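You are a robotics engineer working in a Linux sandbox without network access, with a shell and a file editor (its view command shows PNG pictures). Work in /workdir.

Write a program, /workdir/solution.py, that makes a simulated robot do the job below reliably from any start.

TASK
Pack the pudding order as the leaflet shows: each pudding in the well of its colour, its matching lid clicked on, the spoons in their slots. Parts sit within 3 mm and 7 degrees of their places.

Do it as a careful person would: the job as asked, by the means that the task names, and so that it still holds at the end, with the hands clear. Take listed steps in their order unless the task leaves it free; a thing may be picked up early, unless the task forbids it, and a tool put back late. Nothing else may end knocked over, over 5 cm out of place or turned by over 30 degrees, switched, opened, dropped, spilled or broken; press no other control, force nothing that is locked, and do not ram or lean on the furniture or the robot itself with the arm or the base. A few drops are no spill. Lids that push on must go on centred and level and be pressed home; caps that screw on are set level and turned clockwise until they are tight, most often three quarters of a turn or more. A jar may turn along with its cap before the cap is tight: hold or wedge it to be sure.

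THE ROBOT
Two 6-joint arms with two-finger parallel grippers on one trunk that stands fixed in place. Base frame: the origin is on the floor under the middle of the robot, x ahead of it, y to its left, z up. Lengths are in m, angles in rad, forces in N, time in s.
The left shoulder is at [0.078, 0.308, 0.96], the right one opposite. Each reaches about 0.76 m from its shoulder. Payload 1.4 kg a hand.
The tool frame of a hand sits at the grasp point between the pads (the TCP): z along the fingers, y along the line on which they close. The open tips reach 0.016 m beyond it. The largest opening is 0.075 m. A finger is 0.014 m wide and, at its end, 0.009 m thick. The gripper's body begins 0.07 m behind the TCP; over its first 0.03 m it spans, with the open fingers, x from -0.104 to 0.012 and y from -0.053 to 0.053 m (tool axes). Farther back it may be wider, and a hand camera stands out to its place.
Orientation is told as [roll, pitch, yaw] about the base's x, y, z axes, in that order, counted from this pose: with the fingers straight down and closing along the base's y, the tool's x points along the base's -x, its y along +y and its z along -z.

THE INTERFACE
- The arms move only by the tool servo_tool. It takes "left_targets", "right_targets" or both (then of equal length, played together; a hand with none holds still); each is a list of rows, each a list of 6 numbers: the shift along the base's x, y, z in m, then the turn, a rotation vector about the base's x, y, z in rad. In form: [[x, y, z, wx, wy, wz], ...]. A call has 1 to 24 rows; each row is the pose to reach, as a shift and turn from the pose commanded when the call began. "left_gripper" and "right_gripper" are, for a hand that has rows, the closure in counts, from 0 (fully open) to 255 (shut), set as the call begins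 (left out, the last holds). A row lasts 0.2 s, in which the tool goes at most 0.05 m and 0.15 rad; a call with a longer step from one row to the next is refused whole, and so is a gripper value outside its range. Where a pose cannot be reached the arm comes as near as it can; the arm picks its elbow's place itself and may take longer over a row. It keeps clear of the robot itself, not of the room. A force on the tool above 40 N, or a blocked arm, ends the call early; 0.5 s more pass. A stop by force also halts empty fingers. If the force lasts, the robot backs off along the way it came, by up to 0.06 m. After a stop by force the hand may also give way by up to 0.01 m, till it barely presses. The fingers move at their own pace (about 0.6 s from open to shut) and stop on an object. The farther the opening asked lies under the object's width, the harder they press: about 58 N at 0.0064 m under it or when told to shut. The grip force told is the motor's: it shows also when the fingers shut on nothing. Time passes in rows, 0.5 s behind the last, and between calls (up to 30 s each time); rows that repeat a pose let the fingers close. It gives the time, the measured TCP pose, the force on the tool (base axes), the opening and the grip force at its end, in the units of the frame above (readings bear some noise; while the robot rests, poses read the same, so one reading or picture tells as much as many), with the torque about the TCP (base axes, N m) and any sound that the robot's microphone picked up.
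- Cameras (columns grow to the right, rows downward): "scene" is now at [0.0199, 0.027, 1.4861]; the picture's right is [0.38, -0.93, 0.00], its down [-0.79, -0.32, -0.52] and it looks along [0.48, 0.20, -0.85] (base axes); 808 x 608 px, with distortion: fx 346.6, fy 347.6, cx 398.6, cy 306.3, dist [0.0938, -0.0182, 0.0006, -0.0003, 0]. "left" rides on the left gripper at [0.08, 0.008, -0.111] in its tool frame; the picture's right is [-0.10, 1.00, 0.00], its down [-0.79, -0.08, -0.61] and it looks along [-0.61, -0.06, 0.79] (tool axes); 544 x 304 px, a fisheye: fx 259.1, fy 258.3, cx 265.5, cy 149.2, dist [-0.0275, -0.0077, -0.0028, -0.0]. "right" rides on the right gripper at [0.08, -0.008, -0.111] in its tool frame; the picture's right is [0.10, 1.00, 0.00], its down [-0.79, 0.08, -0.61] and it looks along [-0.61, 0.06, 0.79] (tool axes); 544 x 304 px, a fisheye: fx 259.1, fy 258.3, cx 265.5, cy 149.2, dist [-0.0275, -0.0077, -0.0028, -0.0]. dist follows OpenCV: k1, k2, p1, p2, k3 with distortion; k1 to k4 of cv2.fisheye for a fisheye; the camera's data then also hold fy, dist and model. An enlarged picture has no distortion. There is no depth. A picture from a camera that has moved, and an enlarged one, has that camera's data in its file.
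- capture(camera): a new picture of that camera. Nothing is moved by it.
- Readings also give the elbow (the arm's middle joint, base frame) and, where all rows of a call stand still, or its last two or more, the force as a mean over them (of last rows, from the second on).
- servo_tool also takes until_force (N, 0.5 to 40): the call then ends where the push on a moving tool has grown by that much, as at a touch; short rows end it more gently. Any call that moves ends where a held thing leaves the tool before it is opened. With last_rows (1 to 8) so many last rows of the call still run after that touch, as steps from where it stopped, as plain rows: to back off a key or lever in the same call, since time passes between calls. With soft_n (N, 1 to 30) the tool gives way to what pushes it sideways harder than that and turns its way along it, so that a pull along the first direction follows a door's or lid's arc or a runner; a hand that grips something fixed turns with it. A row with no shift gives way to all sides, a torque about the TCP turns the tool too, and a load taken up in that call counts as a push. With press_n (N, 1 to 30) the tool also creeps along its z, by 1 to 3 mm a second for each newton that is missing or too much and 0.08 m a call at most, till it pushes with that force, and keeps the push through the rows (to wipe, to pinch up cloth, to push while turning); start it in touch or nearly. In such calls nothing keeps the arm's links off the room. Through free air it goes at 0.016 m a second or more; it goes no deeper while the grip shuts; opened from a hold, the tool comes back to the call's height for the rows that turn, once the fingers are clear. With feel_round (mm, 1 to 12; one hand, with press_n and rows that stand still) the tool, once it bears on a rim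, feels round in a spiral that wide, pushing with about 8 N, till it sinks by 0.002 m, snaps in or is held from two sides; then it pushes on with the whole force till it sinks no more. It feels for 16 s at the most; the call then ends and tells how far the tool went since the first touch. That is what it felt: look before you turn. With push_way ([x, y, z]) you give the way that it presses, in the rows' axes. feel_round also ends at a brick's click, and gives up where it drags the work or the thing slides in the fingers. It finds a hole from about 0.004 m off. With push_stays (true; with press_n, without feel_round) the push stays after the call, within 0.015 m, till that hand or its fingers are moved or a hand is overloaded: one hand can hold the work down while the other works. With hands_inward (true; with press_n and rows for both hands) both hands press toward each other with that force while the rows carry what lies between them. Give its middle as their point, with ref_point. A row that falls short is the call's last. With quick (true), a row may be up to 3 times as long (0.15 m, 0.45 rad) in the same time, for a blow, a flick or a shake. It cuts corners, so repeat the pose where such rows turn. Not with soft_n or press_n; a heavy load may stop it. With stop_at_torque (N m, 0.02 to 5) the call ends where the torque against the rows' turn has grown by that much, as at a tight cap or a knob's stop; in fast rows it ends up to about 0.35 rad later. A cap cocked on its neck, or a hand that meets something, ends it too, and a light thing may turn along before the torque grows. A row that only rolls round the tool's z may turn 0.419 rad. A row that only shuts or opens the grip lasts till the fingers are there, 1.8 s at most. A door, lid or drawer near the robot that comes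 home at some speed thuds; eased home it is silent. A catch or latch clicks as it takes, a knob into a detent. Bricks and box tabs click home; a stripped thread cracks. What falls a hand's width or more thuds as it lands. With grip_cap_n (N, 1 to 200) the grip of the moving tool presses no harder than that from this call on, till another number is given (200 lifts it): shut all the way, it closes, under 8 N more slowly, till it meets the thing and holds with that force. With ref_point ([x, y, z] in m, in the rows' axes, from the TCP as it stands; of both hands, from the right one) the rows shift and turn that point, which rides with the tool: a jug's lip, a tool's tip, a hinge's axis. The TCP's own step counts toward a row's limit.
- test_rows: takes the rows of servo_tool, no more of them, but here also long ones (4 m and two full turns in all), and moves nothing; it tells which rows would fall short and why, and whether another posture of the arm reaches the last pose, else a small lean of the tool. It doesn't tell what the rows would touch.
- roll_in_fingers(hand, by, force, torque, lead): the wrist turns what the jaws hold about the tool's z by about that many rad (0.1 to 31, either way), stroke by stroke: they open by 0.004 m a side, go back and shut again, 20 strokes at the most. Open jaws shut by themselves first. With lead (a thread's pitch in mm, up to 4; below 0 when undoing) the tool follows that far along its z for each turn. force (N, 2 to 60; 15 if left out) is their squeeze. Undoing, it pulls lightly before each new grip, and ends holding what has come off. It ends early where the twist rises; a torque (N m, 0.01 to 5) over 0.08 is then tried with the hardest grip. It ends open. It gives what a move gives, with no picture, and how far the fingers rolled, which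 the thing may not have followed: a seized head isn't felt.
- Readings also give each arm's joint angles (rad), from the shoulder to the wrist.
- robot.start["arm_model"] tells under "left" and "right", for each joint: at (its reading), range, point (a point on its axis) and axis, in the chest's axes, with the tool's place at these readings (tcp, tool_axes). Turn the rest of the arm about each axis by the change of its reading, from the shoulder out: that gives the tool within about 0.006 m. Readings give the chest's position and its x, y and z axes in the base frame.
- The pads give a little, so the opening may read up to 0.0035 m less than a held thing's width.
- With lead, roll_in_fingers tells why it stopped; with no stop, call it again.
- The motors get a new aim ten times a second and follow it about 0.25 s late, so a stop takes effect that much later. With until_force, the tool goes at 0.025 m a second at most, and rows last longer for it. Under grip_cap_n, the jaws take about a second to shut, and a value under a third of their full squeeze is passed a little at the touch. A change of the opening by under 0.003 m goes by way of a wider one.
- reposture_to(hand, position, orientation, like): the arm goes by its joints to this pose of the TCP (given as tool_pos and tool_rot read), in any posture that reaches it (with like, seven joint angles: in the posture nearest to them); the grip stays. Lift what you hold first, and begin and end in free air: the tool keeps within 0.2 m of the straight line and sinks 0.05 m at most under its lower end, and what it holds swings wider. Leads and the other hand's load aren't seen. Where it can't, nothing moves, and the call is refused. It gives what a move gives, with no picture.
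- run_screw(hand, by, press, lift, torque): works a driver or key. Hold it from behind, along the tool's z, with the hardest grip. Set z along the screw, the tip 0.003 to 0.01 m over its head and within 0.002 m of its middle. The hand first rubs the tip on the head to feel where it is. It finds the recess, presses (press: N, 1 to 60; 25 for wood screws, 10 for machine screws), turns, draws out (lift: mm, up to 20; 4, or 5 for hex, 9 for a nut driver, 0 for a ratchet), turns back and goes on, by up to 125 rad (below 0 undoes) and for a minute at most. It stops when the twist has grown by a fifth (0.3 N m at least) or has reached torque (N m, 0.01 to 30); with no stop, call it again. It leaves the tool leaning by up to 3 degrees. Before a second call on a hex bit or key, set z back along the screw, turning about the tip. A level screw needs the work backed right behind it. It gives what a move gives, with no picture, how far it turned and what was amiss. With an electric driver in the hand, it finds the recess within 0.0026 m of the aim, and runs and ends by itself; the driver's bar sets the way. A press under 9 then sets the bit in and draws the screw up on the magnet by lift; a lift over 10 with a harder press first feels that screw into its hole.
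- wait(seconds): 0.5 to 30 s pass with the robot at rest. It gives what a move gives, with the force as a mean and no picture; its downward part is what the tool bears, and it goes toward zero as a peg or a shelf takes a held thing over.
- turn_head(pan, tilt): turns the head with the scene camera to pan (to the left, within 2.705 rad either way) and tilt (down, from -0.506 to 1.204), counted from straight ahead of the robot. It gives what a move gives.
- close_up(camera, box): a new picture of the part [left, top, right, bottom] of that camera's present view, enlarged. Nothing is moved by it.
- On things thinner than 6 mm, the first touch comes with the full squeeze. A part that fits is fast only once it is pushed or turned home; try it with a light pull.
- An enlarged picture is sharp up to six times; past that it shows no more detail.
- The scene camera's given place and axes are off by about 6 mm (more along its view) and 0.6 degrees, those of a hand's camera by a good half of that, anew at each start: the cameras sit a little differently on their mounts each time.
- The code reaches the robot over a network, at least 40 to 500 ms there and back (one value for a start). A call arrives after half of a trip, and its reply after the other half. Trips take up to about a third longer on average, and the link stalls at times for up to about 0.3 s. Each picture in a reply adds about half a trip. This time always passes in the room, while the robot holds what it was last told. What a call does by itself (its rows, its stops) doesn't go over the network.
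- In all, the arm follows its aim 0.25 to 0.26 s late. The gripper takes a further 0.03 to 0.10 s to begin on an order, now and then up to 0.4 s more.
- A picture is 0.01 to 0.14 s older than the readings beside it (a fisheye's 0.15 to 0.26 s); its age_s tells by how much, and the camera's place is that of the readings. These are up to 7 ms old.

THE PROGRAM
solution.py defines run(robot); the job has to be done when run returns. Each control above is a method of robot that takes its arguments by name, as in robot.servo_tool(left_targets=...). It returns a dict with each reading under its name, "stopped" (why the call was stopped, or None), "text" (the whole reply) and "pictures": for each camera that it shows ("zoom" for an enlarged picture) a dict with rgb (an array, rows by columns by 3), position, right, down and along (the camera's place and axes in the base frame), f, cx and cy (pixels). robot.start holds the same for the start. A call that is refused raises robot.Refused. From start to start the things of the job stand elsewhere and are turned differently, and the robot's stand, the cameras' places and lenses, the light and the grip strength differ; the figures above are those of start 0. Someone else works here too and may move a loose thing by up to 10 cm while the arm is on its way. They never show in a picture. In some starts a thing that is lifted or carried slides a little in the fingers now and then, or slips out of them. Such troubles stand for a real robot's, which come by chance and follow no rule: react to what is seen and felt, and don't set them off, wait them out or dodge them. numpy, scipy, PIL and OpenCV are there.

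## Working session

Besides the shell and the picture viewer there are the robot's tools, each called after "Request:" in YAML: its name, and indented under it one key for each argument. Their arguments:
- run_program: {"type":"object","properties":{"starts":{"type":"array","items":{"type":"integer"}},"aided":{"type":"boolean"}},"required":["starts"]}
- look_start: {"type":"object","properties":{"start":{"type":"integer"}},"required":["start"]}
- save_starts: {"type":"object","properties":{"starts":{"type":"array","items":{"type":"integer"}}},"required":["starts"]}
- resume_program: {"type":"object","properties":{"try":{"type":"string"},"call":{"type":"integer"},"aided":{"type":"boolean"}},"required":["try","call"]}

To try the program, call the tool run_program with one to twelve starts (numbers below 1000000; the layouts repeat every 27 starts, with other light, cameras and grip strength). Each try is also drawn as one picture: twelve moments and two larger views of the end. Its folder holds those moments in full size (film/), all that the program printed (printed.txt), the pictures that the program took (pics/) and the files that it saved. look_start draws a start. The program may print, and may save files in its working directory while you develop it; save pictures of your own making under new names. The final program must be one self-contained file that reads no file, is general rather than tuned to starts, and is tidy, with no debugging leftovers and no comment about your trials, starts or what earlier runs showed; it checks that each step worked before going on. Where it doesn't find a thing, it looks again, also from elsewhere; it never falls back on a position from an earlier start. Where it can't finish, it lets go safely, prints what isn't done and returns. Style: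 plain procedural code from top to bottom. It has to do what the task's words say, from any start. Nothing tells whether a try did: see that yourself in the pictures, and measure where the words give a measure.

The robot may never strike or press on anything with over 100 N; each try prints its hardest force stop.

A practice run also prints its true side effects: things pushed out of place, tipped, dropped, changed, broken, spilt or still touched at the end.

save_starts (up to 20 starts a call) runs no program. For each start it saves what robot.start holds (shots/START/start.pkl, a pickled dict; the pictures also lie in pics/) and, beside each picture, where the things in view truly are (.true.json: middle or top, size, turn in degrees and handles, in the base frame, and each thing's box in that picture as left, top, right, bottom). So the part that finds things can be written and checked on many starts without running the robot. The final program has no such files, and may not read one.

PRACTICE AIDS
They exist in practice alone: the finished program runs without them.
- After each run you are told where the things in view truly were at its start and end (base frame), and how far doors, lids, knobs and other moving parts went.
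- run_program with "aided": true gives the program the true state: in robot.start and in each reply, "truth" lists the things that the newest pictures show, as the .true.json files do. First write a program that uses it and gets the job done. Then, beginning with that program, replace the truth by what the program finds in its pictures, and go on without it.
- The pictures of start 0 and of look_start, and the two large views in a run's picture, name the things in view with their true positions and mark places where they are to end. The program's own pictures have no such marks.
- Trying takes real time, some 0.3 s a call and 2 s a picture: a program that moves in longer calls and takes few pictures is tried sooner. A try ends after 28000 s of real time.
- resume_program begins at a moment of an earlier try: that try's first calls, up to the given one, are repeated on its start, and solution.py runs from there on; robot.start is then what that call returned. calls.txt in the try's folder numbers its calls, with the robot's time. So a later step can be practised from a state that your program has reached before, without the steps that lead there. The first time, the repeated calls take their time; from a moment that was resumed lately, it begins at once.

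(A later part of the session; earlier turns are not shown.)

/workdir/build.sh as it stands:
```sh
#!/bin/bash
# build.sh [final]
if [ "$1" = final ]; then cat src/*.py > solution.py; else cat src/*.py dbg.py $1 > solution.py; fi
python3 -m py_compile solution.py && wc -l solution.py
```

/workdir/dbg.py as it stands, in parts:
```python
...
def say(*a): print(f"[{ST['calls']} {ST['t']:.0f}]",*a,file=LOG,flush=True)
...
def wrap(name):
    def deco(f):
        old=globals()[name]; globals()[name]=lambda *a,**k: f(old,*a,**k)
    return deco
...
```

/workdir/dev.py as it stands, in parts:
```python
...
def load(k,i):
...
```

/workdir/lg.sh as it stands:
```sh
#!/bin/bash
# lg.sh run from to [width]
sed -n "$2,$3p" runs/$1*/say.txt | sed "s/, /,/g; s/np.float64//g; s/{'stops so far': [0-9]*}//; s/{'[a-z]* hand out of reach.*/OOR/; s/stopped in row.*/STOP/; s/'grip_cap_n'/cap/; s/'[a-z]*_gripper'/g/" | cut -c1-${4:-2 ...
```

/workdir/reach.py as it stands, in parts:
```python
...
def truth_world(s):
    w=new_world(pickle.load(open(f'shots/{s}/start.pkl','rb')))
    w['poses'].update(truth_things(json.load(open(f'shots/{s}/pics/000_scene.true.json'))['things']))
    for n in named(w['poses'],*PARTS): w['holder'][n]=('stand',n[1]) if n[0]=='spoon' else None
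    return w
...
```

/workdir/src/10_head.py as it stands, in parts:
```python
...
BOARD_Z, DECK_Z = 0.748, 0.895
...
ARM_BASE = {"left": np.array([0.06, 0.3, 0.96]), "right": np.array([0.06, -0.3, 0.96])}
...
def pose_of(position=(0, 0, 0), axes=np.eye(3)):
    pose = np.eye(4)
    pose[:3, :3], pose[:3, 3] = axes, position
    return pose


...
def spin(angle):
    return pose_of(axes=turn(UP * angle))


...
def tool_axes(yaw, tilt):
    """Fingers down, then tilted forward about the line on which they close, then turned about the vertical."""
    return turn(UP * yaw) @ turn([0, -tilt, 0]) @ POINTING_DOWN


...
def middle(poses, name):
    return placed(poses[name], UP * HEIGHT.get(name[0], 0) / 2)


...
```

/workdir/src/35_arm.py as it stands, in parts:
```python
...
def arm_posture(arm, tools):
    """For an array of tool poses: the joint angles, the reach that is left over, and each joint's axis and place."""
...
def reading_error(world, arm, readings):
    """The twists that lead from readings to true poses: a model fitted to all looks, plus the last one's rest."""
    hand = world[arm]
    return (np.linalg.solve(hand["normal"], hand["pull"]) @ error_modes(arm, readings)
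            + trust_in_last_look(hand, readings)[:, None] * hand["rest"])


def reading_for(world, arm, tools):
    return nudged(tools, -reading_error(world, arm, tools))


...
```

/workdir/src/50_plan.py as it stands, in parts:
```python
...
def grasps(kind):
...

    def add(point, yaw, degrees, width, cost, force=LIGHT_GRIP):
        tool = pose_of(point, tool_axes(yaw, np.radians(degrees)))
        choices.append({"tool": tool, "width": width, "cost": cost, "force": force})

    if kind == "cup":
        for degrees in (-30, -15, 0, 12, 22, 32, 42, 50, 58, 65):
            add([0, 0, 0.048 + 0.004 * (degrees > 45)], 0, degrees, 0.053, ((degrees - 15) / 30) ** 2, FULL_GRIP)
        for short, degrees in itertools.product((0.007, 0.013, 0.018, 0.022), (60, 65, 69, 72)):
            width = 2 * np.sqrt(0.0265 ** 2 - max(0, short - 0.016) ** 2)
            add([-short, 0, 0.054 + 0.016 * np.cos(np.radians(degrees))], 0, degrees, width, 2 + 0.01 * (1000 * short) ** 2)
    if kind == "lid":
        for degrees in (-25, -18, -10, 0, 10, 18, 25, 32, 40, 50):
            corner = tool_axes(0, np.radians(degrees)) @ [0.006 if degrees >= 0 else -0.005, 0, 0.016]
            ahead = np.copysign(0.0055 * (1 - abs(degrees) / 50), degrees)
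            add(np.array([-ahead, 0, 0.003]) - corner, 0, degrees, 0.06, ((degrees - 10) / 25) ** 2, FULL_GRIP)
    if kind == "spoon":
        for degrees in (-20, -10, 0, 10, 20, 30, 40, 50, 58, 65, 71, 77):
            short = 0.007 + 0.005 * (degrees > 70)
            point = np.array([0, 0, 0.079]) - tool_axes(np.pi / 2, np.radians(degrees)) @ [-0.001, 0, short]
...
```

```bash
cd /workdir; export OMP_NUM_THREADS=1 OPENBLAS_NUM_THREADS=1; cat show.py; n=$(grep -n "PUT spoon:3" runs/023_start147/say.txt | head -1| cut -d: -f1); ./lg.sh 023_start147 $((n-10)) $((n+42)) 250 | sed 's/l\/cu[a-z]*=[0-9.]* //g; s/s\/cu[a-z]*=[0-9.]* //g; s/[ls]\/li[a-z]*=[0-9.]* //g; s/bias \[[^ ]* \[[^ ]*//'
```

```text
"""show.py run fit[:kind:label]... [raw] [re] [h=..] [c=..] [r=..]"""
from dev import *
a=sys.argv[2:]; o={x.split('=')[0]:float(x.split('=')[1]) for x in a if '=' in x}; ims=[];nms=[]
for x in a:
    if not x[0].isdigit(): continue
    q=x.split(':'); r=load(sys.argv[1],int(q[0])); P=refit(r)[0] if 're' in a else r['out']
    for v in r['views']:
        L=[overlay(P,v,r['names'])]
        if 'raw' in a: L.append(overlay(P,v,[]))
        if 'only' in a: L=[overlay(P,v,[])]
        for im in L:
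            if len(q)>1: im=crop(im,P,v,middle(P,(q[1],int(q[2]) if q[2].isdigit() else q[2])),o.get('r',0.06))
            ims.append(im); nms.append(x)
mont('tmp/a.png',ims,int(o.get('c',3)),int(o.get('h',500)),nms)
[55 156]  homed [-0.1,-0.4,-1.6] in 2
[56 158]   servo l 2 cmd [5.0,-2.9,-8.2] [0.0,0.1,0.2] miss [-1.2,-0.4,-0.1] [-0.0,-0.1,0.2] F [-7.7,1.0,1.3] w 43.8 0.1   
[57 159]   servo l 2 cmd [2.2,-0.5,-2.1] [0.0,0.1,-0.0] miss [1.5,-0.1,2.0] [0.0,0.2,-0.1] F [5.0,-0.2,-1.2] w 43.8 0.1   
[58 160]   servo l 2 cmd [-0.8,-0.1,-2.0] [-0.0,-0.1,0.1] miss [0.3,-0.1,-0.3] [0.0,0.3,-0.0] F [-1.5,0.3,0.8] w 43.8 0.1   
[58 160]  homed [-0.5,0.1,-0.2] in 3
[59 163]   servo l 1 cmd [0.0,0.0,0.0] [0.0,0.0,0.0] miss [0.3,1.2,-1.5] [0.0,-0.3,0.4] F [6.2,-0.5,-0.1] w 20.8 6.4 {cap: (9.599999999999998),g: 255}  
[60 165]   servo l 3 cmd [-0.1,0.0,20.0] [0.0,0.0,0.0] miss [-3.2,0.4,-17.1] [0.2,1.2,0.1] F [10.9,-1.6,-5.0] w 20.8 6.1   
[61 166]   servo l 3 cmd [3.2,-0.4,20.1] [-0.2,-1.2,-0.1] miss [-4.6,-0.3,-19.0] [0.7,2.7,-0.0] F [3.2,-0.7,-3.2] w 20.8 6.0   
[62 168]   servo l 3 cmd [4.6,0.3,20.1] [-0.7,-2.7,-0.0] miss [-5.0,0.4,-18.3] [0.6,2.9,0.1] F [7.5,-1.8,-4.2] w 20.9 5.0   
[63 170]   servo l 3 cmd [4.9,-0.4,20.1] [-0.6,-2.9,-0.1] miss [10.8,-2.4,46.2] [-1.2,-6.0,-0.2] F [1.8,-0.8,-0.2] w 20.1 9.9   
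[63 170] PUT spoon:3 l 78 0.022 spin -27.5 cost 4.9 slot:3
[64 175]   servo l 19 cmd [-254.2,-183.7,-18.4] [0.8,6.4,0.5] miss [1.3,-0.6,6.6] [-0.1,-0.5,-0.1] F [-0.1,0.0,1.3] w 20.1 9.5   
[66 175] LOOK fit91 l slot:3 ok hand [0.1,-1.1,-2.1] [0.3,-0.3,-0.4]   target [0.0,0.0,0.0] [0.0,0.0,0.0] inhand [-0.3,0.3,1.4] [-0.1,-0.2,0.4] fix [0.96,0.48] l/sp1=0.99 l/sp3
[67 179]   servo l 3 cmd [-1.9,2.2,-19.0] [-0.5,1.1,0.5] miss [0.1,-0.2,0.3] [0.2,-0.2,-0.2] F [0.9,0.0,1.2] w 20.1 9.9   
[67 179]  homed [-0.5,-0.0,-3.3] in 0
[69 179] LOOK fit92 l slot:3 ok hand [0.4,-0.1,0.2] [-0.0,0.0,-0.1]   target [0.0,0.0,0.0] [0.0,0.0,0.0] inhand [-0.0,0.1,-0.2] [-0.0,0.1,0.2] fix [0.9,0.43] l/sp0=1.00 l/sp1=1
[70 184]   servo l 2 cmd [-0.0,0.0,-11.0] [0.0,0.0,0.0] miss [0.7,0.0,1.2] [-0.1,-0.1,0.1] F [-0.8,0.1,1.3] w 20.1 9.7   
[71 185]   servo l 2 cmd [-0.0,0.0,-9.8] [0.0,0.0,0.0] miss [2.0,-1.6,8.9] [-1.1,-1.2,-0.0] F [-1.3,0.9,1.4] w 20.2 10.0   
[72 186]   servo l 2 cmd [0.0,0.0,10.1] [0.0,0.0,0.0] miss [-0.6,0.4,-9.0] [0.4,0.5,-0.1] F [1.1,-0.8,-0.6] w 20.2 10.2   
[73 188]   servo l 4 cmd [-0.1,0.1,26.8] [-0.0,0.0,0.0] miss [-2.7,2.9,-8.1] [1.1,1.3,0.1] F [3.3,-2.8,-3.6] w 20.1 9.9   
[75 188] LOOK fit93 l slot:3 ok hand [-0.1,0.2,-0.6] [-0.0,0.0,0.0]   target [0.0,0.0,0.0] [0.0,0.0,0.0] inhand [0.1,0.2,0.1] [-0.0,0.0,0.3] fix [0.89,0.44] l/sp0=1.00 l/sp1=0.
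[76 192]   servo l 2 cmd [1.3,-1.4,-9.1] [-0.9,-0.1,0.2] miss [0.6,-0.3,5.9] [-0.2,-0.2,0.2] F [-1.6,0.7,1.4] w 20.1 9.7   
[77 194]   servo l 2 cmd [-0.6,0.3,-7.1] [0.1,0.1,-0.1] miss [0.4,-0.7,1.2] [-0.2,-0.2,0.0] F [-1.0,0.8,0.0] w 20.1 9.7   
[78 195]   servo l 2 cmd [-0.4,0.6,-2.4] [0.2,0.2,-0.0] miss [0.6,0.4,-1.3] [0.1,0.2,0.2] F [1.2,-0.6,-0.1] w 20.1 11.0   
[78 195]  homed [-0.6,-0.3,0.7] in 2
[80 195] LOOK fit94 l slot:3 ok hand [0.5,0.6,0.4] [0.0,-0.1,0.0]   target [0.0,0.0,0.0] [0.0,0.0,0.0] inhand [-0.1,-0.1,0.2] [0.1,0.1,-0.2] fix [0.9,0.47] l/sp0=1.00 l/sp1=0.
[81 199]   servo l 2 cmd [-0.0,-0.0,-11.0] [0.0,0.0,0.0] miss [0.3,-0.0,0.9] [0.0,0.0,-0.0] F [-1.0,0.9,0.6] w 20.1 9.5   
[82 200]   servo l 2 cmd [-0.0,-0.0,-10.1] [0.0,0.0,0.0] miss [-0.6,0.1,-2.2] [0.1,0.1,0.1] F [-0.2,0.0,1.3] w 20.1 10.3   
[83 202]   servo l 2 cmd [0.3,-0.2,-11.0] [0.0,0.0,0.0] miss [-0.2,-0.0,-0.6] [0.0,0.0,-0.1] F [-0.7,1.3,0.0] w 20.1 10.3   
[84 203]   servo l 2 cmd [0.3,-0.1,-8.9] [0.0,0.0,0.0] miss [2.5,-1.0,7.3] [-0.7,-0.8,0.0] F [-1.2,0.5,1.7] w 20.2 9.0   
[85 204]   servo l 1 cmd [0.0,0.0,5.4] [0.0,0.0,0.0] miss [-0.1,0.0,-4.8] [-0.1,-0.1,-0.1] F [-0.1,-0.4,-0.3] w 20.2 9.2   
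[86 206]   servo l 1 cmd [0.0,0.0,0.0] [0.0,0.0,0.0] miss [-0.8,0.5,-2.3] [0.4,0.6,0.0] F [1.1,0.1,-0.4] w 33.9 0.0 {cap: 200,g: 139}  
[87 208]   servo l 5 cmd [-0.2,0.2,50.2] [-0.0,0.0,0.0] miss [-0.3,0.0,-3.7] [0.3,0.3,-0.1] F [0.7,0.0,-1.1] w 33.9 0.0   
[89 208] LOOK fit97 l spoon:3 ok hand [-0.6,0.5,-0.4] [-0.0,0.0,-0.1]   target [0.4,0.4,0.3] [0.0,0.3,-0.0] fix [0.87,0.48] l/sp0=0.99 l/sp1=1.00 l/sp3=0.78 s/cuc
[89 208]  SEAT spoon:3 slot:3 [0.7,0.4,0.3] 0.3 True
[90 219]   servo l 21 cmd [-260.1,382.8,48.3] [-7.1,54.0,65.2] miss [-0.9,0.6,2.3] [-0.4,-0.4,0.3] F [-0.8,0.1,0.1] w 33.9 0.0   
[91 222]   servo l 9 cmd [-163.3,157.1,16.4] [-18.8,12.2,30.3] miss [-0.8,-0.2,-0.1] [-0.0,0.2,-0.2] F [0.2,-1.1,-0.2] w 33.9 0.1   
[93 222] SURVEY fit98 fits 1 carrier 0.94 [0.1,-0.1] s/sp0=0.99 s/sp1=0.99 s/sp2=0.96 s/sp3=0.59 unconfirmed ['spoon:3'] new {}
[94 236]   servo r 21 cmd [319.3,479.9,-20.2] [-5.0,-14.3,108.7] miss [0.1,-3.3,1.0] [-0.2,-0.4,-0.2] F [-4.8,-4.0,-1.9] w 75.0 0.0 {g: 0}  
[95 238]   servo r 2 cmd [11.5,17.3,-0.7] [0.3,-0.4,3.9] miss [1.0,-0.6,-0.3] [0.0,0.2,-0.0] F [-5.6,-3.0,-0.8] w 75.0 0.1   
[96 238] MOUNT fit99 right [1.4,2.9,-3.8] r/fi('r=1.00 r/fi('r=1.00
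[97 238] LOOK fit100 r None ok hand [3.1,-0.8,-3.4] [-3.7,0.6,1.3]   fix [0.93] r/cuman=0.78 r/liber=0.95 r/sp0=1.00 r/sp3=0.32
[97 238]  SEAT spoon:1 stand:2 [-0.5,0.3,0.8] 0.6 False
[98 247]   servo r 21 cmd [-315.1,-506.4,20.8] [6.0,11.0,-110.0] miss [-0.6,0.3,-1.6] [-0.2,-0.0,0.3] F [0.8,0.4,-0.1] w 75.0 0.0   
[99 248]   servo r 2 cmd [-16.9,-5.0,0.8] [0.4,0.0,-4.0] miss [0.4,0.2,-0.5] [0.1,-0.2,0.1] F [0.7,-3.0,-0.5] w 75.0 0.0   
[101 248] SURVEY fit101 fits 1 carrier 0.93 [-0.0,-0.1] s/sp0=0.99 s/sp1=0.97 s/sp2=0.96 s/sp3=0.60 unconfirmed [] new {}
[101 248] PICK spoon:1 r 40 0.003 spin 45.5 cost 0.1 stand:2 [490.6,-155.7,748.6] real 607
[102 263]   servo r 21 cmd [372.2,350.2,-59.0] [-12.7,-42.7,115.2] miss [-3.8,-0.8,1.4] [-0.0,0.3,-0.7] F [-1.9,-0.6,-0.3] w 25.4 0.0 {g: 170}  
[104 263] LOOK fit102 r spoon:1 ok hand [1.8,0.4,0.3] [0.5,0.4,0.3]   target [0.3,0.2,-0.4] [-0.4,0.2,0.3] fix [0.88,0.89] r/cuman=0.79 r/cucoc=0.86 r/limat=0.83 r/sp1=1.00 r/sp2=0.93 r/sp3=0.47 s/limat=
[105 268]   servo r 8 cmd [3.1,1.3,-45.7] [-0.9,-0.3,0.8] miss [4.1,2.4,0.4] [0.4,-0.2,0.6] F [-0.6,-0.8,1.2] w 25.4 0.0   
[106 270]   servo r 2 cmd [-3.4,-2.0,-1.9] [-0.2,0.1,-0.4] miss [0.4,-0.0,-1.3] [-0.0,0.2,0.3] F [0.7,0.8,0.1] w 25.4 0.2   
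[106 270]  homed [-1.1,-0.5,0.8] in 1
[107 273]   servo r 1 cmd [0.0,0.0,0.0] [0.0,0.0,0.0] miss [-1.0,-1.0,-1.2] [-0.3,-0.1,-0.2] F [-0.6,-0.2,0.3] w 2.1 19.1 {cap: 18,g: 255}  
```

```bash
cd /workdir; export OMP_NUM_THREADS=1 OPENBLAS_NUM_THREADS=1; python3 show.py 23.147 97:spoon:3 100:spoon:3 102:spoon:3 raw c=4 h=400 && echo ok
```

```text
ok
```

View /workdir/tmp/a.png

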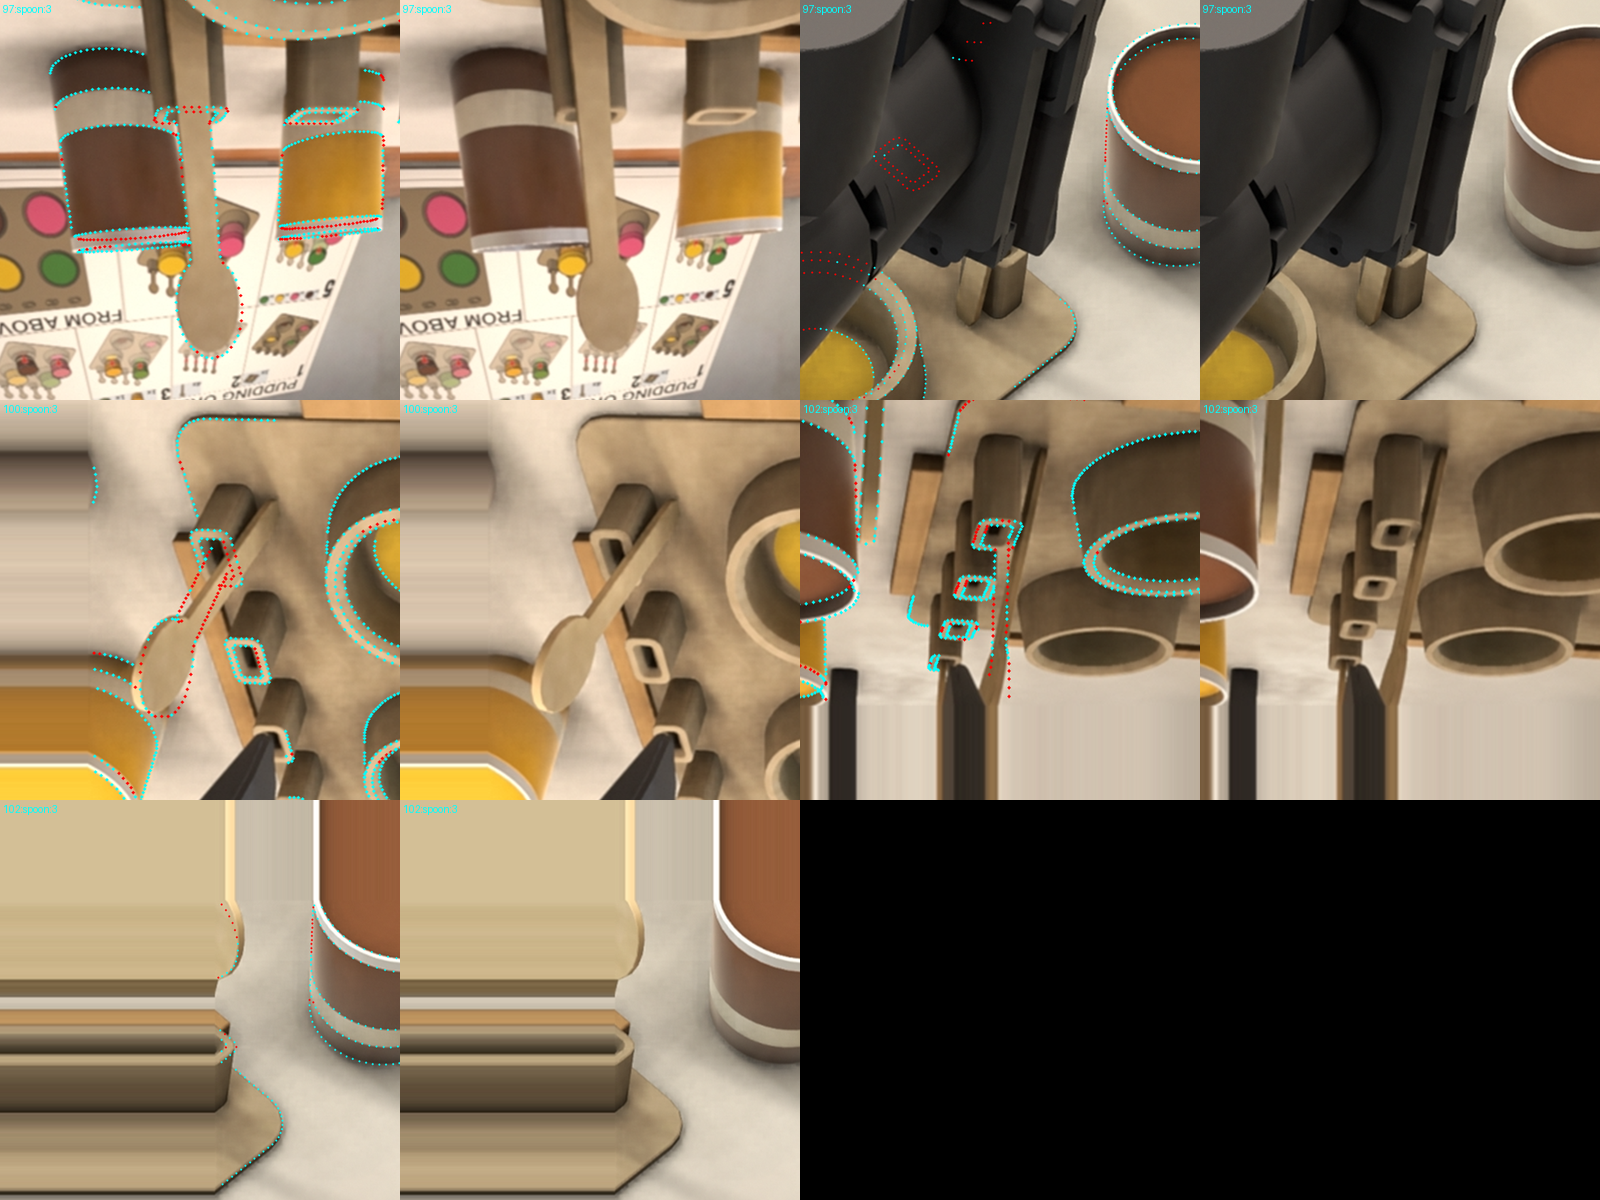

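```bash
cd /workdir; cat > liftstat.py <<'E'
import sys,re,glob,numpy as np
for f in sorted(sum([glob.glob(f'runs/{r}_*/say.txt') for r in sys.argv[2:]],[])):
    L=open(f).read().split('\n'); i=0
    while i<len(L):
        if 'PICK '+sys.argv[1] in L[i]:
            head=L[i].split('PICK')[1].split(); j=i+1; steps=[]; on=False
            while j<len(L) and 'PUT' not in L[j] and 'PICK' not in L[j] and 'RAISE' not in L[j]:
                if on and 'servo' in L[j]:
                    m=eval(re.search(r'miss (\[.*?\])',L[j]).group(1)); steps.append(m)
                if "': 255" in L[j]: on=True
                j+=1
            if steps:
                c=np.cumsum(np.array(steps)[:,2]).min()
                if c<float(-12): print(f.split('/')[1],*head[:4],'cost',head[7],head[8],'lag',round(c),' '.join(f'({np.hypot(m[0],m[1]):.0f},{m[2]:.0f})' for m in steps))
            i=j-1
        i+=1
E
python3 liftstat.py spoon 018 019 021 022 023 | cut -c1-150
```

```text
019_start55 spoon:0 r 65 0.003 cost 0.1 stand:0 lag -13 (1,-9) (2,-4) (1,1)
019_start61 spoon:0 r 58 0.003 cost 0.2 stand:0 lag -12 (2,-10) (2,-2) (1,3)
019_start66 spoon:3 l 70 0.022 cost 0.5 stand:1 lag -14 (1,-14) (1,2) (2,-0)
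019_start66 spoon:2 l 78 0.022 cost 0.5 stand:0 lag -65 (2,-11) (1,-6) (5,-24) (6,-23) (8,41)
019_start73 spoon:0 r 58 0.003 cost 0.6 stand:1 lag -13 (1,-9) (2,-4) (2,1)
019_start73 spoon:3 r 77 0.003 cost 5.7 stand:0 lag -12 (1,-9) (2,-3) (1,0)
021_start55 spoon:1 r 50 0.003 cost 0.1 stand:1 lag -18 (1,-10) (1,0) (2,-0) (1,11) (2,-2) (1,-2) (0,-1) (1,0) (1,-1) (0,-0) (3,5) (1,-5) (2,-2) (1,1)
021_start55 spoon:0 r 65 0.003 cost 0.1 stand:0 lag -24 (0,-9) (1,1) (1,-3) (3,8) (1,-0) (1,0) (1,0) (1,-1) (2,-5) (1,2) (1,3) (1,-0) (2,-1) (3,-4) (1
021_start74 spoon:3 r 58 0.003 cost 0.3 stand:0 lag -12 (1,-10) (1,0) (2,-2) (2,11) (2,-1) (1,-1) (0,-0) (1,5) (2,-6) (1,-1) (1,4) (1,2) (0,1) (0,-1) 
022_start63 spoon:3 r 50 0.003 cost 0.1 stand:0 lag -13 (1,-9) (2,-2) (0,-2)
022_start72 spoon:3 r 77 0.003 cost 5.7 stand:0 lag -18 (2,-18) (0,0) (1,6)
022_start74 spoon:3 r 58 0.003 cost 0.3 stand:0 lag -14 (0,-10) (1,-3) (1,1)
022_start84 spoon:3 l 60 0.022 cost 0.6 stand:0 lag -12 (3,-12) (0,1) (1,-2)
022_start88 spoon:0 r 58 0.003 cost 0.1 stand:0 lag -12 (1,-10) (2,-2) (1,-0)
023_start120 spoon:0 l 70 0.022 cost 0.5 stand:1 lag -14 (1,-14) (3,1) (1,0)
023_start147 spoon:3 l 78 0.022 cost 0.8 stand:0 lag -54 (3,-17) (5,-19) (5,-18) (11,46)
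023_start46 spoon:0 r 77 0.003 cost 5.5 stand:0 lag -15 (0,-8) (2,-2) (1,-5)
023_start93 spoon:3 l 78 0.022 cost 0.8 stand:0 lag -14 (1,-10) (1,-4) (1,-0)
023_start95 spoon:3 r 65 0.003 cost 0.3 stand:0 lag -12 (1,-12) (1,2) (1,-2)
023_start99 spoon:0 r 77 0.003 cost 4.7 stand:0 lag -12 (2,-10) (1,-2) (1,3)
```

```bash
cd /workdir; export OMP_NUM_THREADS=1 OPENBLAS_NUM_THREADS=1; cat > tmp/t14.py <<'E'
import sys; sys.path.insert(0,'/workdir')
from reach import *
import glob
def spare(w,arm,pos,short,deg,h):
    out=pos-ARM_BASE[arm]; yaw=np.arctan2(out[1],out[0])
    t=pose_of(pos)@spin(yaw)@pose_of([-short,0,h],tool_axes(0,np.radians(deg)))
    return arm_posture(arm,reading_for(w,arm,t[None]))['spare'][0]*1000, reading_error(w,arm,t[None])[0]
pos=np.array([0.783,0.062,BOARD_Z]); S=[]
for f in sorted(glob.glob('runs/01[89]*/world.pkl')+glob.glob('runs/02*/world.pkl')):
    w=pickle.load(open(f,'rb'))
    if not w['left']['calibrated']: continue
    sp,e=spare(w,'left',pos,0.022,72,0.059); S.append(sp)
    if any(k in f for k in('start68','start95')): print(f,round(sp,1),np.round(e[:3]*1000,1),np.degrees(e[3:]).round(1),(w['poses']['cup','berry'][:3,3]*1000).round(1))
print(np.sort(np.round(S)))
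w=truth_world(14)
for s,d,h in((0.022,69,0.06),(0.022,72,0.059),(0.028,72,0.059),(0.028,74,0.062),(0.028,80,0.062)): print(s,d,h,round(spare(w,'left',pos,s,d,h)[0],1))
E
python3 tmp/t14.py; grep -h "cup:berry" runs/*_start{14,41,68,95}/say.txt | grep "PICK\|SEAT" | cut -c1-140
```

```text
runs/019_start68/world.pkl -1.8 [-4.   4.7 12.9] [ 0.8 -3.6  0.6] [787.1  66.  748.2]
runs/023_start95/world.pkl -4.7 [-9.8 -1.1 10.7] [ 0.8 -3.2  0.5] [781.1  61.6 748.2]
[-31.  -9.  -5.  -5.  -4.  -3.  -2.  -2.  -2.  -2.  -1.   2.   2.   3.
   4.   5.   5.   5.   6.   9.  10.  11.  13.  14.  14.  15.  15.  16.
  17.  17.  18.  26.  30.  39.  40.]
0.022 69 0.06 4.7
0.022 72 0.059 10.3
0.028 72 0.059 16.3
0.028 74 0.062 19.9
0.028 80 0.062 27.4
[167 361] PICK cup:berry l 72 0.053 spin -19.0 cost 9.3 None [781.9, 52.2, 748.1] real 614
[174 401] PICK cup:berry l 72 0.05162363799656122 spin -18.7 cost 10.1 None [782.4, 55.6, 748.1] real 834
```

```bash
cd /workdir; for s in 46 47; do n=$(grep -n "did not close" runs/023_start$s/say.txt | head -1| cut -d: -f1); sed -n "$((n+1)),$((n+14))p" runs/023_start$s/say.txt | grep "PICK\|FORGET\|seek" | cut -c1-150; done; n=$(grep -n "PICK cup:berry l 72 0.0516" runs/*/say.txt | head -1); echo $n; f=$(echo $n | cut -d: -f1); l=$(echo $n | cut -d: -f2); ./lg.sh $(basename $(dirname $f)) $l $((l+32)) 190 | sed 's/bias \[[^ ]* \[[^ ]*//'; cat exp.py
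```

```text
[248 555] FORGET lid:matcha
[248 555]   seek lid:matcha scene 1 [(0.92, 140)] True
[248 555] PICK lid:matcha l 18 0.06 spin -66.5 cost 0.0 None [248.2, -131.9, 748.0] real 1144
[289 615] FORGET lid:cocoa
[289 615]   seek lid:cocoa scene 1 [(0.92, 163)] True
[289 615] PICK lid:cocoa l 10 0.06 spin -106.2 cost 0.1 None [302.0, -140.9, 748.0] real 1313
runs/015_start41/say.txt:196:[174 401] PICK cup:berry l 72 0.05162363799656122 spin -18.7 cost 10.1 None [782.4, 55.6, 748.1] real 834
[174 401] PICK cup:berry l 72 0.05162363799656122 spin -18.7 cost 10.1 None [782.4,55.6,748.1] real 834
[175 416]   servo l 21 cmd [602.4,-392.8,-151.0] [35.9,-62.2,-79.3] miss [0.0,4.4,1.6] [0.0,0.4,0.7] F [-6.1,1.6,1.5] w 73.7 0.0 {g: 5}  
[176 417]   servo l 2 cmd [22.1,-14.5,-5.5] [-0.8,-2.2,-3.3] miss [0.1,-2.5,1.8] [-0.1,-0.2,-0.2] F [-8.5,2.0,1.4] w 73.7 0.1   
[178 417] LOOK fit97 l cup:berry ok hand [-7.8,5.0,3.8] [-0.6,-1.2,-0.0]   target [-0.1,-0.3,0.0] [0.0,0.0,0.0] fix [0.45,0.95] l/cuber=0.90 s/cuber=0.65
[179 420]   servo l 3 cmd [12.7,-9.1,-15.1] [1.0,1.2,-0.7] miss [2.0,0.9,3.8] [-0.0,-0.6,-0.1] F [-3.0,1.3,0.4] w 73.7 0.1   
[180 421]   servo l 2 cmd [-1.5,-0.7,-3.0] [-0.0,0.3,0.1] miss [-0.6,0.1,-3.1] [0.0,0.1,-0.3] F [-0.2,0.5,1.2] w 73.7 0.1   
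[180 421]  homed [0.1,-0.3,2.4] in 1
[181 422]   servo l 2 cmd [5.0,-1.9,-5.2] [-0.0,0.1,0.2] miss [-0.7,-0.1,-3.1] [0.3,0.6,-0.1] F [5.1,-0.5,-0.7] w 73.7 0.1   
[181 422]  homed [1.9,-0.3,1.8] in 1
[182 423]   servo l 2 cmd [6.9,-2.1,-6.3] [-0.2,-0.3,0.1] miss [3.4,-1.5,24.3] [-0.7,-2.5,-0.2] F [-3.1,0.8,2.1] w 73.7 0.1   
[183 424]   servo l 2 cmd [-0.4,0.3,-10.0] [0.2,0.7,0.1] miss [-2.5,0.3,-0.8] [0.2,0.5,-0.0] F [-2.2,0.9,1.4] w 73.7 0.1   OOR
[184 425]   servo l 2 cmd [1.1,0.2,-9.9] [0.1,0.6,0.1] miss [-7.8,1.9,-18.0] [0.7,2.0,-0.1] F [0.9,-0.1,-0.5] w 73.7 0.1   OOR
[185 426]   servo l 2 cmd [5.2,-1.1,8.5] [-0.3,-0.7,0.1] miss [-3.7,1.5,-5.8] [-0.1,0.4,0.1] F [-0.4,-0.6,-1.6] w 73.7 0.1   OOR
[186 427]   servo l 2 cmd [5.1,-1.6,8.1] [-0.1,-0.7,0.0] miss [-3.4,0.3,1.2] [-0.0,-0.1,-0.0] F [0.1,0.0,-1.3] w 73.7 0.0   OOR
[186 427]  homed [4.9,-0.8,0.8] in 5
[187 428]   servo l 2 cmd [7.8,-2.1,-6.0] [-0.0,-0.2,0.0] miss [-6.8,1.8,8.9] [-0.1,-0.2,-0.1] F [-1.2,0.4,0.2] w 73.7 0.1   OOR
[188 429]   servo l 2 cmd [6.6,-1.7,-7.3] [0.0,-0.0,0.1] miss [-3.0,0.7,17.6] [-0.5,-1.6,-0.1] F [-1.5,0.4,0.9] w 73.7 0.1   OOR
[189 430]   servo l 2 cmd [3.1,-0.8,-9.5] [0.2,0.5,0.1] miss [-10.3,3.2,-16.0] [0.7,2.4,-0.0] F [0.4,-0.1,-0.7] w 73.7 0.1   OOR
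[190 431]   servo l 2 cmd [9.3,-2.7,2.3] [-0.2,-0.7,0.1] miss [-8.5,2.9,-2.6] [0.1,0.4,-0.0] F [0.9,0.7,-2.1] w 73.7 0.0   OOR
[191 432]   servo l 2 cmd [9.2,-3.0,2.6] [-0.1,-0.6,0.0] miss [-9.3,2.4,-3.1] [0.1,0.6,-0.2] F [-0.2,0.2,-1.4] w 73.7 0.2   OOR
[191 432]  homed [13.2,-3.7,4.3] in 5
[191 432] RAISE the fingers do not get to it
[192 433]   servo l 1 cmd [0.0,0.0,0.0] [0.0,0.0,0.0] miss [0.6,-0.4,3.0] [-0.1,-0.2,0.0] F [-0.4,0.5,-1.8] w 63.6 0.0 {cap: 200,g: 39}  
[193 435]   servo l 5 cmd [-27.9,9.4,40.5] [0.0,0.0,-0.0] miss [4.0,-2.0,18.1] [-0.8,-2.7,0.0] F [2.0,-0.2,-0.7] w 63.6 0.1   
[194 440]   servo l 21 cmd [-595.9,395.1,131.2] [-32.8,65.5,79.6] miss [-1.2,0.2,-5.8] [-0.7,1.5,-0.2] F [-0.2,-2.4,-2.4] w 63.6 0.1   
[195 441]   servo l 2 cmd [-20.5,14.3,4.7] [-2.4,0.6,3.3] miss [-0.0,-0.1,0.6] [-0.2,-0.1,-0.1] F [-0.1,-1.5,-0.9] w 63.6 0.1   
[197 441] SURVEY fit98 fits 1 carrier 0.91 [0.0,-0.0] s/cumat=0.95 s/cuman=0.97 s/cucoc=0.95 s/cuber=0.97 s/limat=0.94 s/liman=0.87 s/licoc=0.96 s/liber=0.93 s/sp0=1.00 s/sp1=0.97 s/sp2=0.96
[197 441] RAISE it is out of reach
[199 441] SURVEY fit99 fits 1 carrier 0.92 [-0.0,-0.0] s/cumat=0.95 s/cuman=0.97 s/cucoc=0.96 s/cuber=0.96 s/limat=0.94 s/liman=0.87 s/licoc=0.96 s/liber=0.93 s/sp0=0.99 s/sp1=0.97 s/sp2=0.9
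[199 441] RAISE it is out of reach
[201 441] SURVEY fit100 fits 1 carrier 0.92 [-0.0,0.0] s/cumat=0.94 s/cuman=0.97 s/cucoc=0.96 s/cuber=0.96 s/limat=0.94 s/liman=0.87 s/licoc=0.96 s/liber=0.93 s/sp0=1.00 s/sp1=0.97 s/sp2=0.9
[201 441] RAISE it is out of reach
[203 441] SURVEY fit101 fits 1 carrier 0.92 [-0.0,-0.0] s/cumat=0.94 s/cuman=0.97 s/cucoc=0.96 s/cuber=0.96 s/limat=0.94 s/liman=0.86 s/licoc=0.96 s/liber=0.93 s/sp0=1.00 s/sp1=0.97 s/sp2=0.

class Done(BaseException): pass
REC=[]
@wrap('put')
def _(old,robot,world,name,station):
    arm, hand, poses, holder = station["arm"], world[station["arm"]], world["poses"], station["site"]["holder"]
    tilt=round(np.degrees(np.arccos(-station['grasp']['tool'][2,2])))
    if name[0]!='spoon': raise Done()
    if tilt>=40 and holder[0]=='slot' and (name,'p') not in ST:
        ST[name,'p']=1; mouth=depth_in(holder)
        def seat(h=0.0): return shifted(site_in(poses, holder)["pose"] @ station["turn"], UP * h)
        def tool(h): return seat(h) @ inverse(hand["grip"])
        def see():
            pts=np.vstack([corners_of(poses[name], name[0]), ball(seat()[:3, 3], 0.04), ball(seat(-0.03)[:3, 3], 0.04)])
            return look(robot, world, arm, pts, holder)
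        def rel(): return seen_from(seat(mouth),poses[name][:3,3])
        travel(robot, world, arm, tool(mouth + 0.022)); see()
        for dx,dy in ((0,0),(0,-2),(1.3,0),(-1.3,0),(0,-4),(0,1.5),(2.6,-1),(-2.6,-1),(0,3),(0,0)):
            o=seat()[:3,:3]@[dx/1000,dy/1000,0]
            glide(robot, world, arm, [shifted(tool(mouth + 0.008),o)], speed=0.06)
            home_in(robot, world, arm, shifted(tool(mouth + 0.005),o), (0.0008,0.0008,0.002), hand["grip"][:3, 3])
            a=rel(); ok=name in see(); b=rel(); k=len(FITS)-1; ax=dg(twist_between(inverse(seat())@poses[name],np.eye(4))[3:])
            d=b[2]+0.009; lag=push_down(robot,world,arm,d); c=rel()
            say('PROBE',tilt,nm(holder),f'fit{k}','aim',dx,dy,'homed',mm(a),'seen',mm(b),ax,ok,'push',mm(d),'lag',mm(lag),'end',mm(c))
            if lag>0.003: push_down(robot,world,arm,-lag)
            glide(robot, world, arm, [shifted(poses['hand',arm],UP*(0.013-rel()[2]))], speed=0.06)
            if lag>0.003: see()
        ST['n']=ST.get('n',0)+1
        if ST['n']==2: raise Done()
    return old(robot,world,name,station)
@wrap('run')
def _(old,robot):
    try: old(robot)
    except Done: pass
```

```bash
cd /workdir; export OMP_NUM_THREADS=1 OPENBLAS_NUM_THREADS=1; cp exp.py old/exp_probe.py; python3 - <<'E'
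p='src/50_plan.py'; s=open(p).read()
old="""        for short, degrees in itertools.product((0.007, 0.013, 0.018, 0.022), (60, 65, 69, 72)):
            width = 2 * np.sqrt(0.0265 ** 2 - max(0, short - 0.016) ** 2)
            add([-short, 0, 0.054 + 0.016 * np.cos(np.radians(degrees))], 0, degrees, width, 2 + 0.01 * (1000 * short) ** 2)
"""
new="""        # A cup at the limit of reach is taken by its rim, with the fingertips short of its middle.
        for short, degrees in itertools.product((0.007, 0.013, 0.018, 0.022, 0.026, 0.03), (60, 65, 69, 73)):
            width = 2 * np.sqrt(0.0265 ** 2 - max(0, short - 0.016) ** 2)
            add([-short, 0, 0.06 + 0.002 * (degrees in (60, 73))], 0, degrees, width, 2 + 0.01 * (1000 * short) ** 2)
"""
assert old in s; open(p,'w').write(s.replace(old,new))
E
cat > exp.py <<'E'

@wrap('take_stock')
def _(old,*a): return [n for n in old(*a) if n==('cup','berry')]
E
./build.sh exp.py; python3 reach.py "[14,20]"
```

```text
1662 solution.py
14 1>0 r50:2(20,144) 0>1 r71:3 3>3 r10:0 2>2 r20:1 | l32:0 r58:2 l32:0 l69s22:10(5,276) | r18:0 r25:3(25,165) r25:5 r10:0 16 24
20 1>2 r50:1 0>3 r65:3 3>1 r10:0 2>0 r20:0 | l22:0 l69s13:10(4,20) l12:0 r42:1(19,166) | r10:0 r10:0 r18:0 r0:1(22,36) 15 26
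```

Request:
run_program:
  starts: [68,95,41,122]

```text
start 68: the program ran to its end; ended at 154 s after 57 calls; force stops 0; side effects: none; picture: runs/024_start68/film.png
truly, at the start (base frame, m): matcha pudding middle [0.478, 0.123, 0.778], turned -78.0 degrees; mango pudding middle [0.71, -0.103, 0.778], turned -108.0 degrees; berry pudding middle [0.783, 0.062, 0.778], turned -107.0 degrees; cocoa pudding middle [0.617, 0.204, 0.778], turned 133.0 degrees; birch spoon middle [0.714, -0.007, 0.795], turned -135.0 degrees; birch spoon middle [0.672, -0.049, 0.795], turned -135.0 degrees; birch spoon middle [0.417, -0.304, 0.795], turned -135.0 degrees; birch spoon middle [0.375, -0.346, 0.795], turned -135.0 degrees; green pudding lid middle [0.286, -0.355, 0.755], turned 176.0 degrees; yellow pudding lid middle [0.53, 0.03, 0.755], turned -127.0 degrees; pink pudding lid middle [0.543, -0.279, 0.755], turned -39.0 degrees; brown pudding lid middle [0.202, -0.23, 0.755], turned -135.0 degrees; pulp carrier middle [0.453, -0.085, 0.764], turned -135.0 degrees; pudding board middle [0.491, -0.124, 0.758], turned -135.0 degrees
truly, at the end (base frame, m): matcha pudding middle [0.478, 0.123, 0.778], turned -78.0 degrees; mango pudding middle [0.71, -0.103, 0.778], turned -108.0 degrees; berry pudding middle [0.784, 0.059, 0.778], turned -106.0 degrees; cocoa pudding middle [0.617, 0.204, 0.778], turned 133.0 degrees; birch spoon middle [0.714, -0.007, 0.795], turned -135.0 degrees; birch spoon middle [0.672, -0.05, 0.795], turned -135.0 degrees; birch spoon middle [0.417, -0.304, 0.795], turned -135.0 degrees; birch spoon middle [0.375, -0.346, 0.795], turned -135.0 degrees; green pudding lid middle [0.286, -0.355, 0.755], turned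 176.0 degrees; yellow pudding lid middle [0.53, 0.03, 0.755], turned -127.0 degrees; pink pudding lid middle [0.543, -0.279, 0.755], turned -39.0 degrees; brown pudding lid middle [0.202, -0.23, 0.755], turned -135.0 degrees
cup berry - it is a farther stretch than it seemed
cup berry - the fingers did not close on it
cup berry - it is a farther stretch than it seemed
cup berry - it is out of reach
cup berry - it is out of reach
Not packed: spoon 0, spoon 1, spoon 2, spoon 3, cup matcha, cup mango, cup cocoa, cup berry, lid matcha, lid mango, lid cocoa, lid berry

start 95: the program ran to its end; ended at 138 s after 52 calls; force stops 0; side effects: none; picture: runs/024_start95/film.png
truly, at the start (base frame, m): matcha pudding middle [0.478, 0.123, 0.778], turned -78.0 degrees; mango pudding middle [0.71, -0.103, 0.778], turned -108.0 degrees; berry pudding middle [0.783, 0.062, 0.778], turned -107.0 degrees; cocoa pudding middle [0.617, 0.205, 0.778], turned 133.0 degrees; birch spoon middle [0.714, -0.007, 0.795], turned -135.0 degrees; birch spoon middle [0.672, -0.049, 0.795], turned -135.0 degrees; birch spoon middle [0.417, -0.304, 0.795], turned -135.0 degrees; birch spoon middle [0.375, -0.346, 0.795], turned -135.0 degrees; green pudding lid middle [0.286, -0.355, 0.755], turned 176.0 degrees; yellow pudding lid middle [0.53, 0.031, 0.755], turned -127.0 degrees; pink pudding lid middle [0.543, -0.278, 0.755], turned -39.0 degrees; brown pudding lid middle [0.202, -0.23, 0.755], turned -135.0 degrees; pulp carrier middle [0.453, -0.085, 0.764], turned -135.0 degrees; pudding board middle [0.491, -0.124, 0.758], turned -135.0 degrees
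truly, at the end (base frame, m): matcha pudding middle [0.478, 0.123, 0.778], turned -78.0 degrees; mango pudding middle [0.71, -0.103, 0.778], turned -108.0 degrees; berry pudding middle [0.79, 0.058, 0.778], turned -103.0 degrees; cocoa pudding middle [0.617, 0.205, 0.778], turned 133.0 degrees; birch spoon middle [0.714, -0.007, 0.795], turned -135.0 degrees; birch spoon middle [0.672, -0.049, 0.795], turned -135.0 degrees; birch spoon middle [0.417, -0.304, 0.795], turned -135.0 degrees; birch spoon middle [0.375, -0.346, 0.795], turned -135.0 degrees; green pudding lid middle [0.286, -0.355, 0.755], turned 176.0 degrees; yellow pudding lid middle [0.53, 0.031, 0.755], turned -127.0 degrees; pink pudding lid middle [0.543, -0.278, 0.755], turned -39.0 degrees; brown pudding lid middle [0.202, -0.23, 0.755], turned -135.0 degrees
cup berry - it is a farther stretch than it seemed
cup berry - the fingers did not close on it
cup berry - it is out of reach
cup berry - it is out of reach
cup berry - it is out of reach
Not packed: spoon 0, spoon 1, spoon 2, spoon 3, cup matcha, cup mango, cup cocoa, cup berry, lid matcha, lid mango, lid cocoa, lid berry

start 41: the program ran to its end; ended at 112 s after 34 calls; force stops 0; side effects: none; picture: runs/024_start41/film.png
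truly, at the start (base frame, m): matcha pudding middle [0.478, 0.123, 0.778], turned -78.0 degrees; mango pudding middle [0.71, -0.103, 0.778], turned -108.0 degrees; berry pudding middle [0.783, 0.062, 0.778], turned -107.0 degrees; cocoa pudding middle [0.617, 0.204, 0.778], turned 133.0 degrees; birch spoon middle [0.714, -0.007, 0.795], turned -135.0 degrees; birch spoon middle [0.672, -0.049, 0.795], turned -135.0 degrees; birch spoon middle [0.417, -0.304, 0.795], turned -135.0 degrees; birch spoon middle [0.375, -0.346, 0.795], turned -135.0 degrees; green pudding lid middle [0.286, -0.355, 0.755], turned 176.0 degrees; yellow pudding lid middle [0.53, 0.03, 0.755], turned -127.0 degrees; pink pudding lid middle [0.543, -0.279, 0.755], turned -39.0 degrees; brown pudding lid middle [0.202, -0.23, 0.755], turned -135.0 degrees; pulp carrier middle [0.453, -0.085, 0.764], turned -135.0 degrees; pudding board middle [0.491, -0.124, 0.758], turned -135.0 degrees
truly, at the end (base frame, m): matcha pudding middle [0.478, 0.123, 0.778], turned -78.0 degrees; mango pudding middle [0.71, -0.103, 0.778], turned -108.0 degrees; berry pudding middle [0.783, 0.062, 0.778], turned -107.0 degrees; cocoa pudding middle [0.617, 0.204, 0.778], turned 133.0 degrees; birch spoon middle [0.714, -0.007, 0.795], turned -135.0 degrees; birch spoon middle [0.672, -0.049, 0.795], turned -135.0 degrees; birch spoon middle [0.417, -0.304, 0.795], turned -135.0 degrees; birch spoon middle [0.375, -0.346, 0.795], turned -135.0 degrees; green pudding lid middle [0.286, -0.355, 0.755], turned 176.0 degrees; yellow pudding lid middle [0.53, 0.03, 0.755], turned -127.0 degrees; pink pudding lid middle [0.543, -0.279, 0.755], turned -39.0 degrees; brown pudding lid middle [0.202, -0.23,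 0.755], turned -135.0 degrees
cup berry - it is a farther stretch than it seemed
cup berry - it is out of reach
cup berry - it is out of reach
cup berry - it is out of reach
cup berry - it is out of reach
Not packed: spoon 0, spoon 1, spoon 2, spoon 3, cup matcha, cup mango, cup cocoa, cup berry, lid matcha, lid mango, lid cocoa, lid berry

start 122: the program ran to its end; ended at 171 s after 65 calls; force stops 0; side effects: none; picture: runs/024_start122/film.png
truly, at the start (base frame, m): matcha pudding middle [0.478, 0.123, 0.778], turned -78.0 degrees; mango pudding middle [0.71, -0.103, 0.778], turned -108.0 degrees; berry pudding middle [0.783, 0.062, 0.778], turned -107.0 degrees; cocoa pudding middle [0.617, 0.205, 0.778], turned 133.0 degrees; birch spoon middle [0.714, -0.007, 0.795], turned -135.0 degrees; birch spoon middle [0.672, -0.049, 0.795], turned -135.0 degrees; birch spoon middle [0.417, -0.304, 0.795], turned -135.0 degrees; birch spoon middle [0.375, -0.346, 0.795], turned -135.0 degrees; green pudding lid middle [0.286, -0.355, 0.755], turned 176.0 degrees; yellow pudding lid middle [0.53, 0.031, 0.755], turned -127.0 degrees; pink pudding lid middle [0.543, -0.278, 0.755], turned -39.0 degrees; brown pudding lid middle [0.202, -0.23, 0.755], turned -135.0 degrees; pulp carrier middle [0.453, -0.085, 0.764], turned -135.0 degrees; pudding board middle [0.491, -0.124, 0.758], turned -135.0 degrees
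truly, at the end (base frame, m): matcha pudding middle [0.478, 0.123, 0.778], turned -78.0 degrees; mango pudding middle [0.71, -0.103, 0.778], turned -108.0 degrees; berry pudding middle [0.784, 0.059, 0.778], turned -106.0 degrees; cocoa pudding middle [0.617, 0.205, 0.778], turned 133.0 degrees; birch spoon middle [0.714, -0.007, 0.795], turned -135.0 degrees; birch spoon middle [0.672, -0.049, 0.795], turned -135.0 degrees; birch spoon middle [0.417, -0.304, 0.795], turned -135.0 degrees; birch spoon middle [0.375, -0.346, 0.795], turned -135.0 degrees; green pudding lid middle [0.286, -0.355, 0.755], turned 176.0 degrees; yellow pudding lid middle [0.53, 0.031, 0.755], turned -127.0 degrees; pink pudding lid middle [0.543, -0.278, 0.755], turned -39.0 degrees; brown pudding lid middle [0.202, -0.23, 0.755], turned -135.0 degrees
cup berry - it is a farther stretch than it seemed
cup berry - the fingers do not get to it
cup berry - the fingers did not close on it
cup berry - it is out of reach
cup berry - it is out of reach
Not packed: spoon 0, spoon 1, spoon 2, spoon 3, cup matcha, cup mango, cup cocoa, cup berry, lid matcha, lid mango, lid cocoa, lid berry
```

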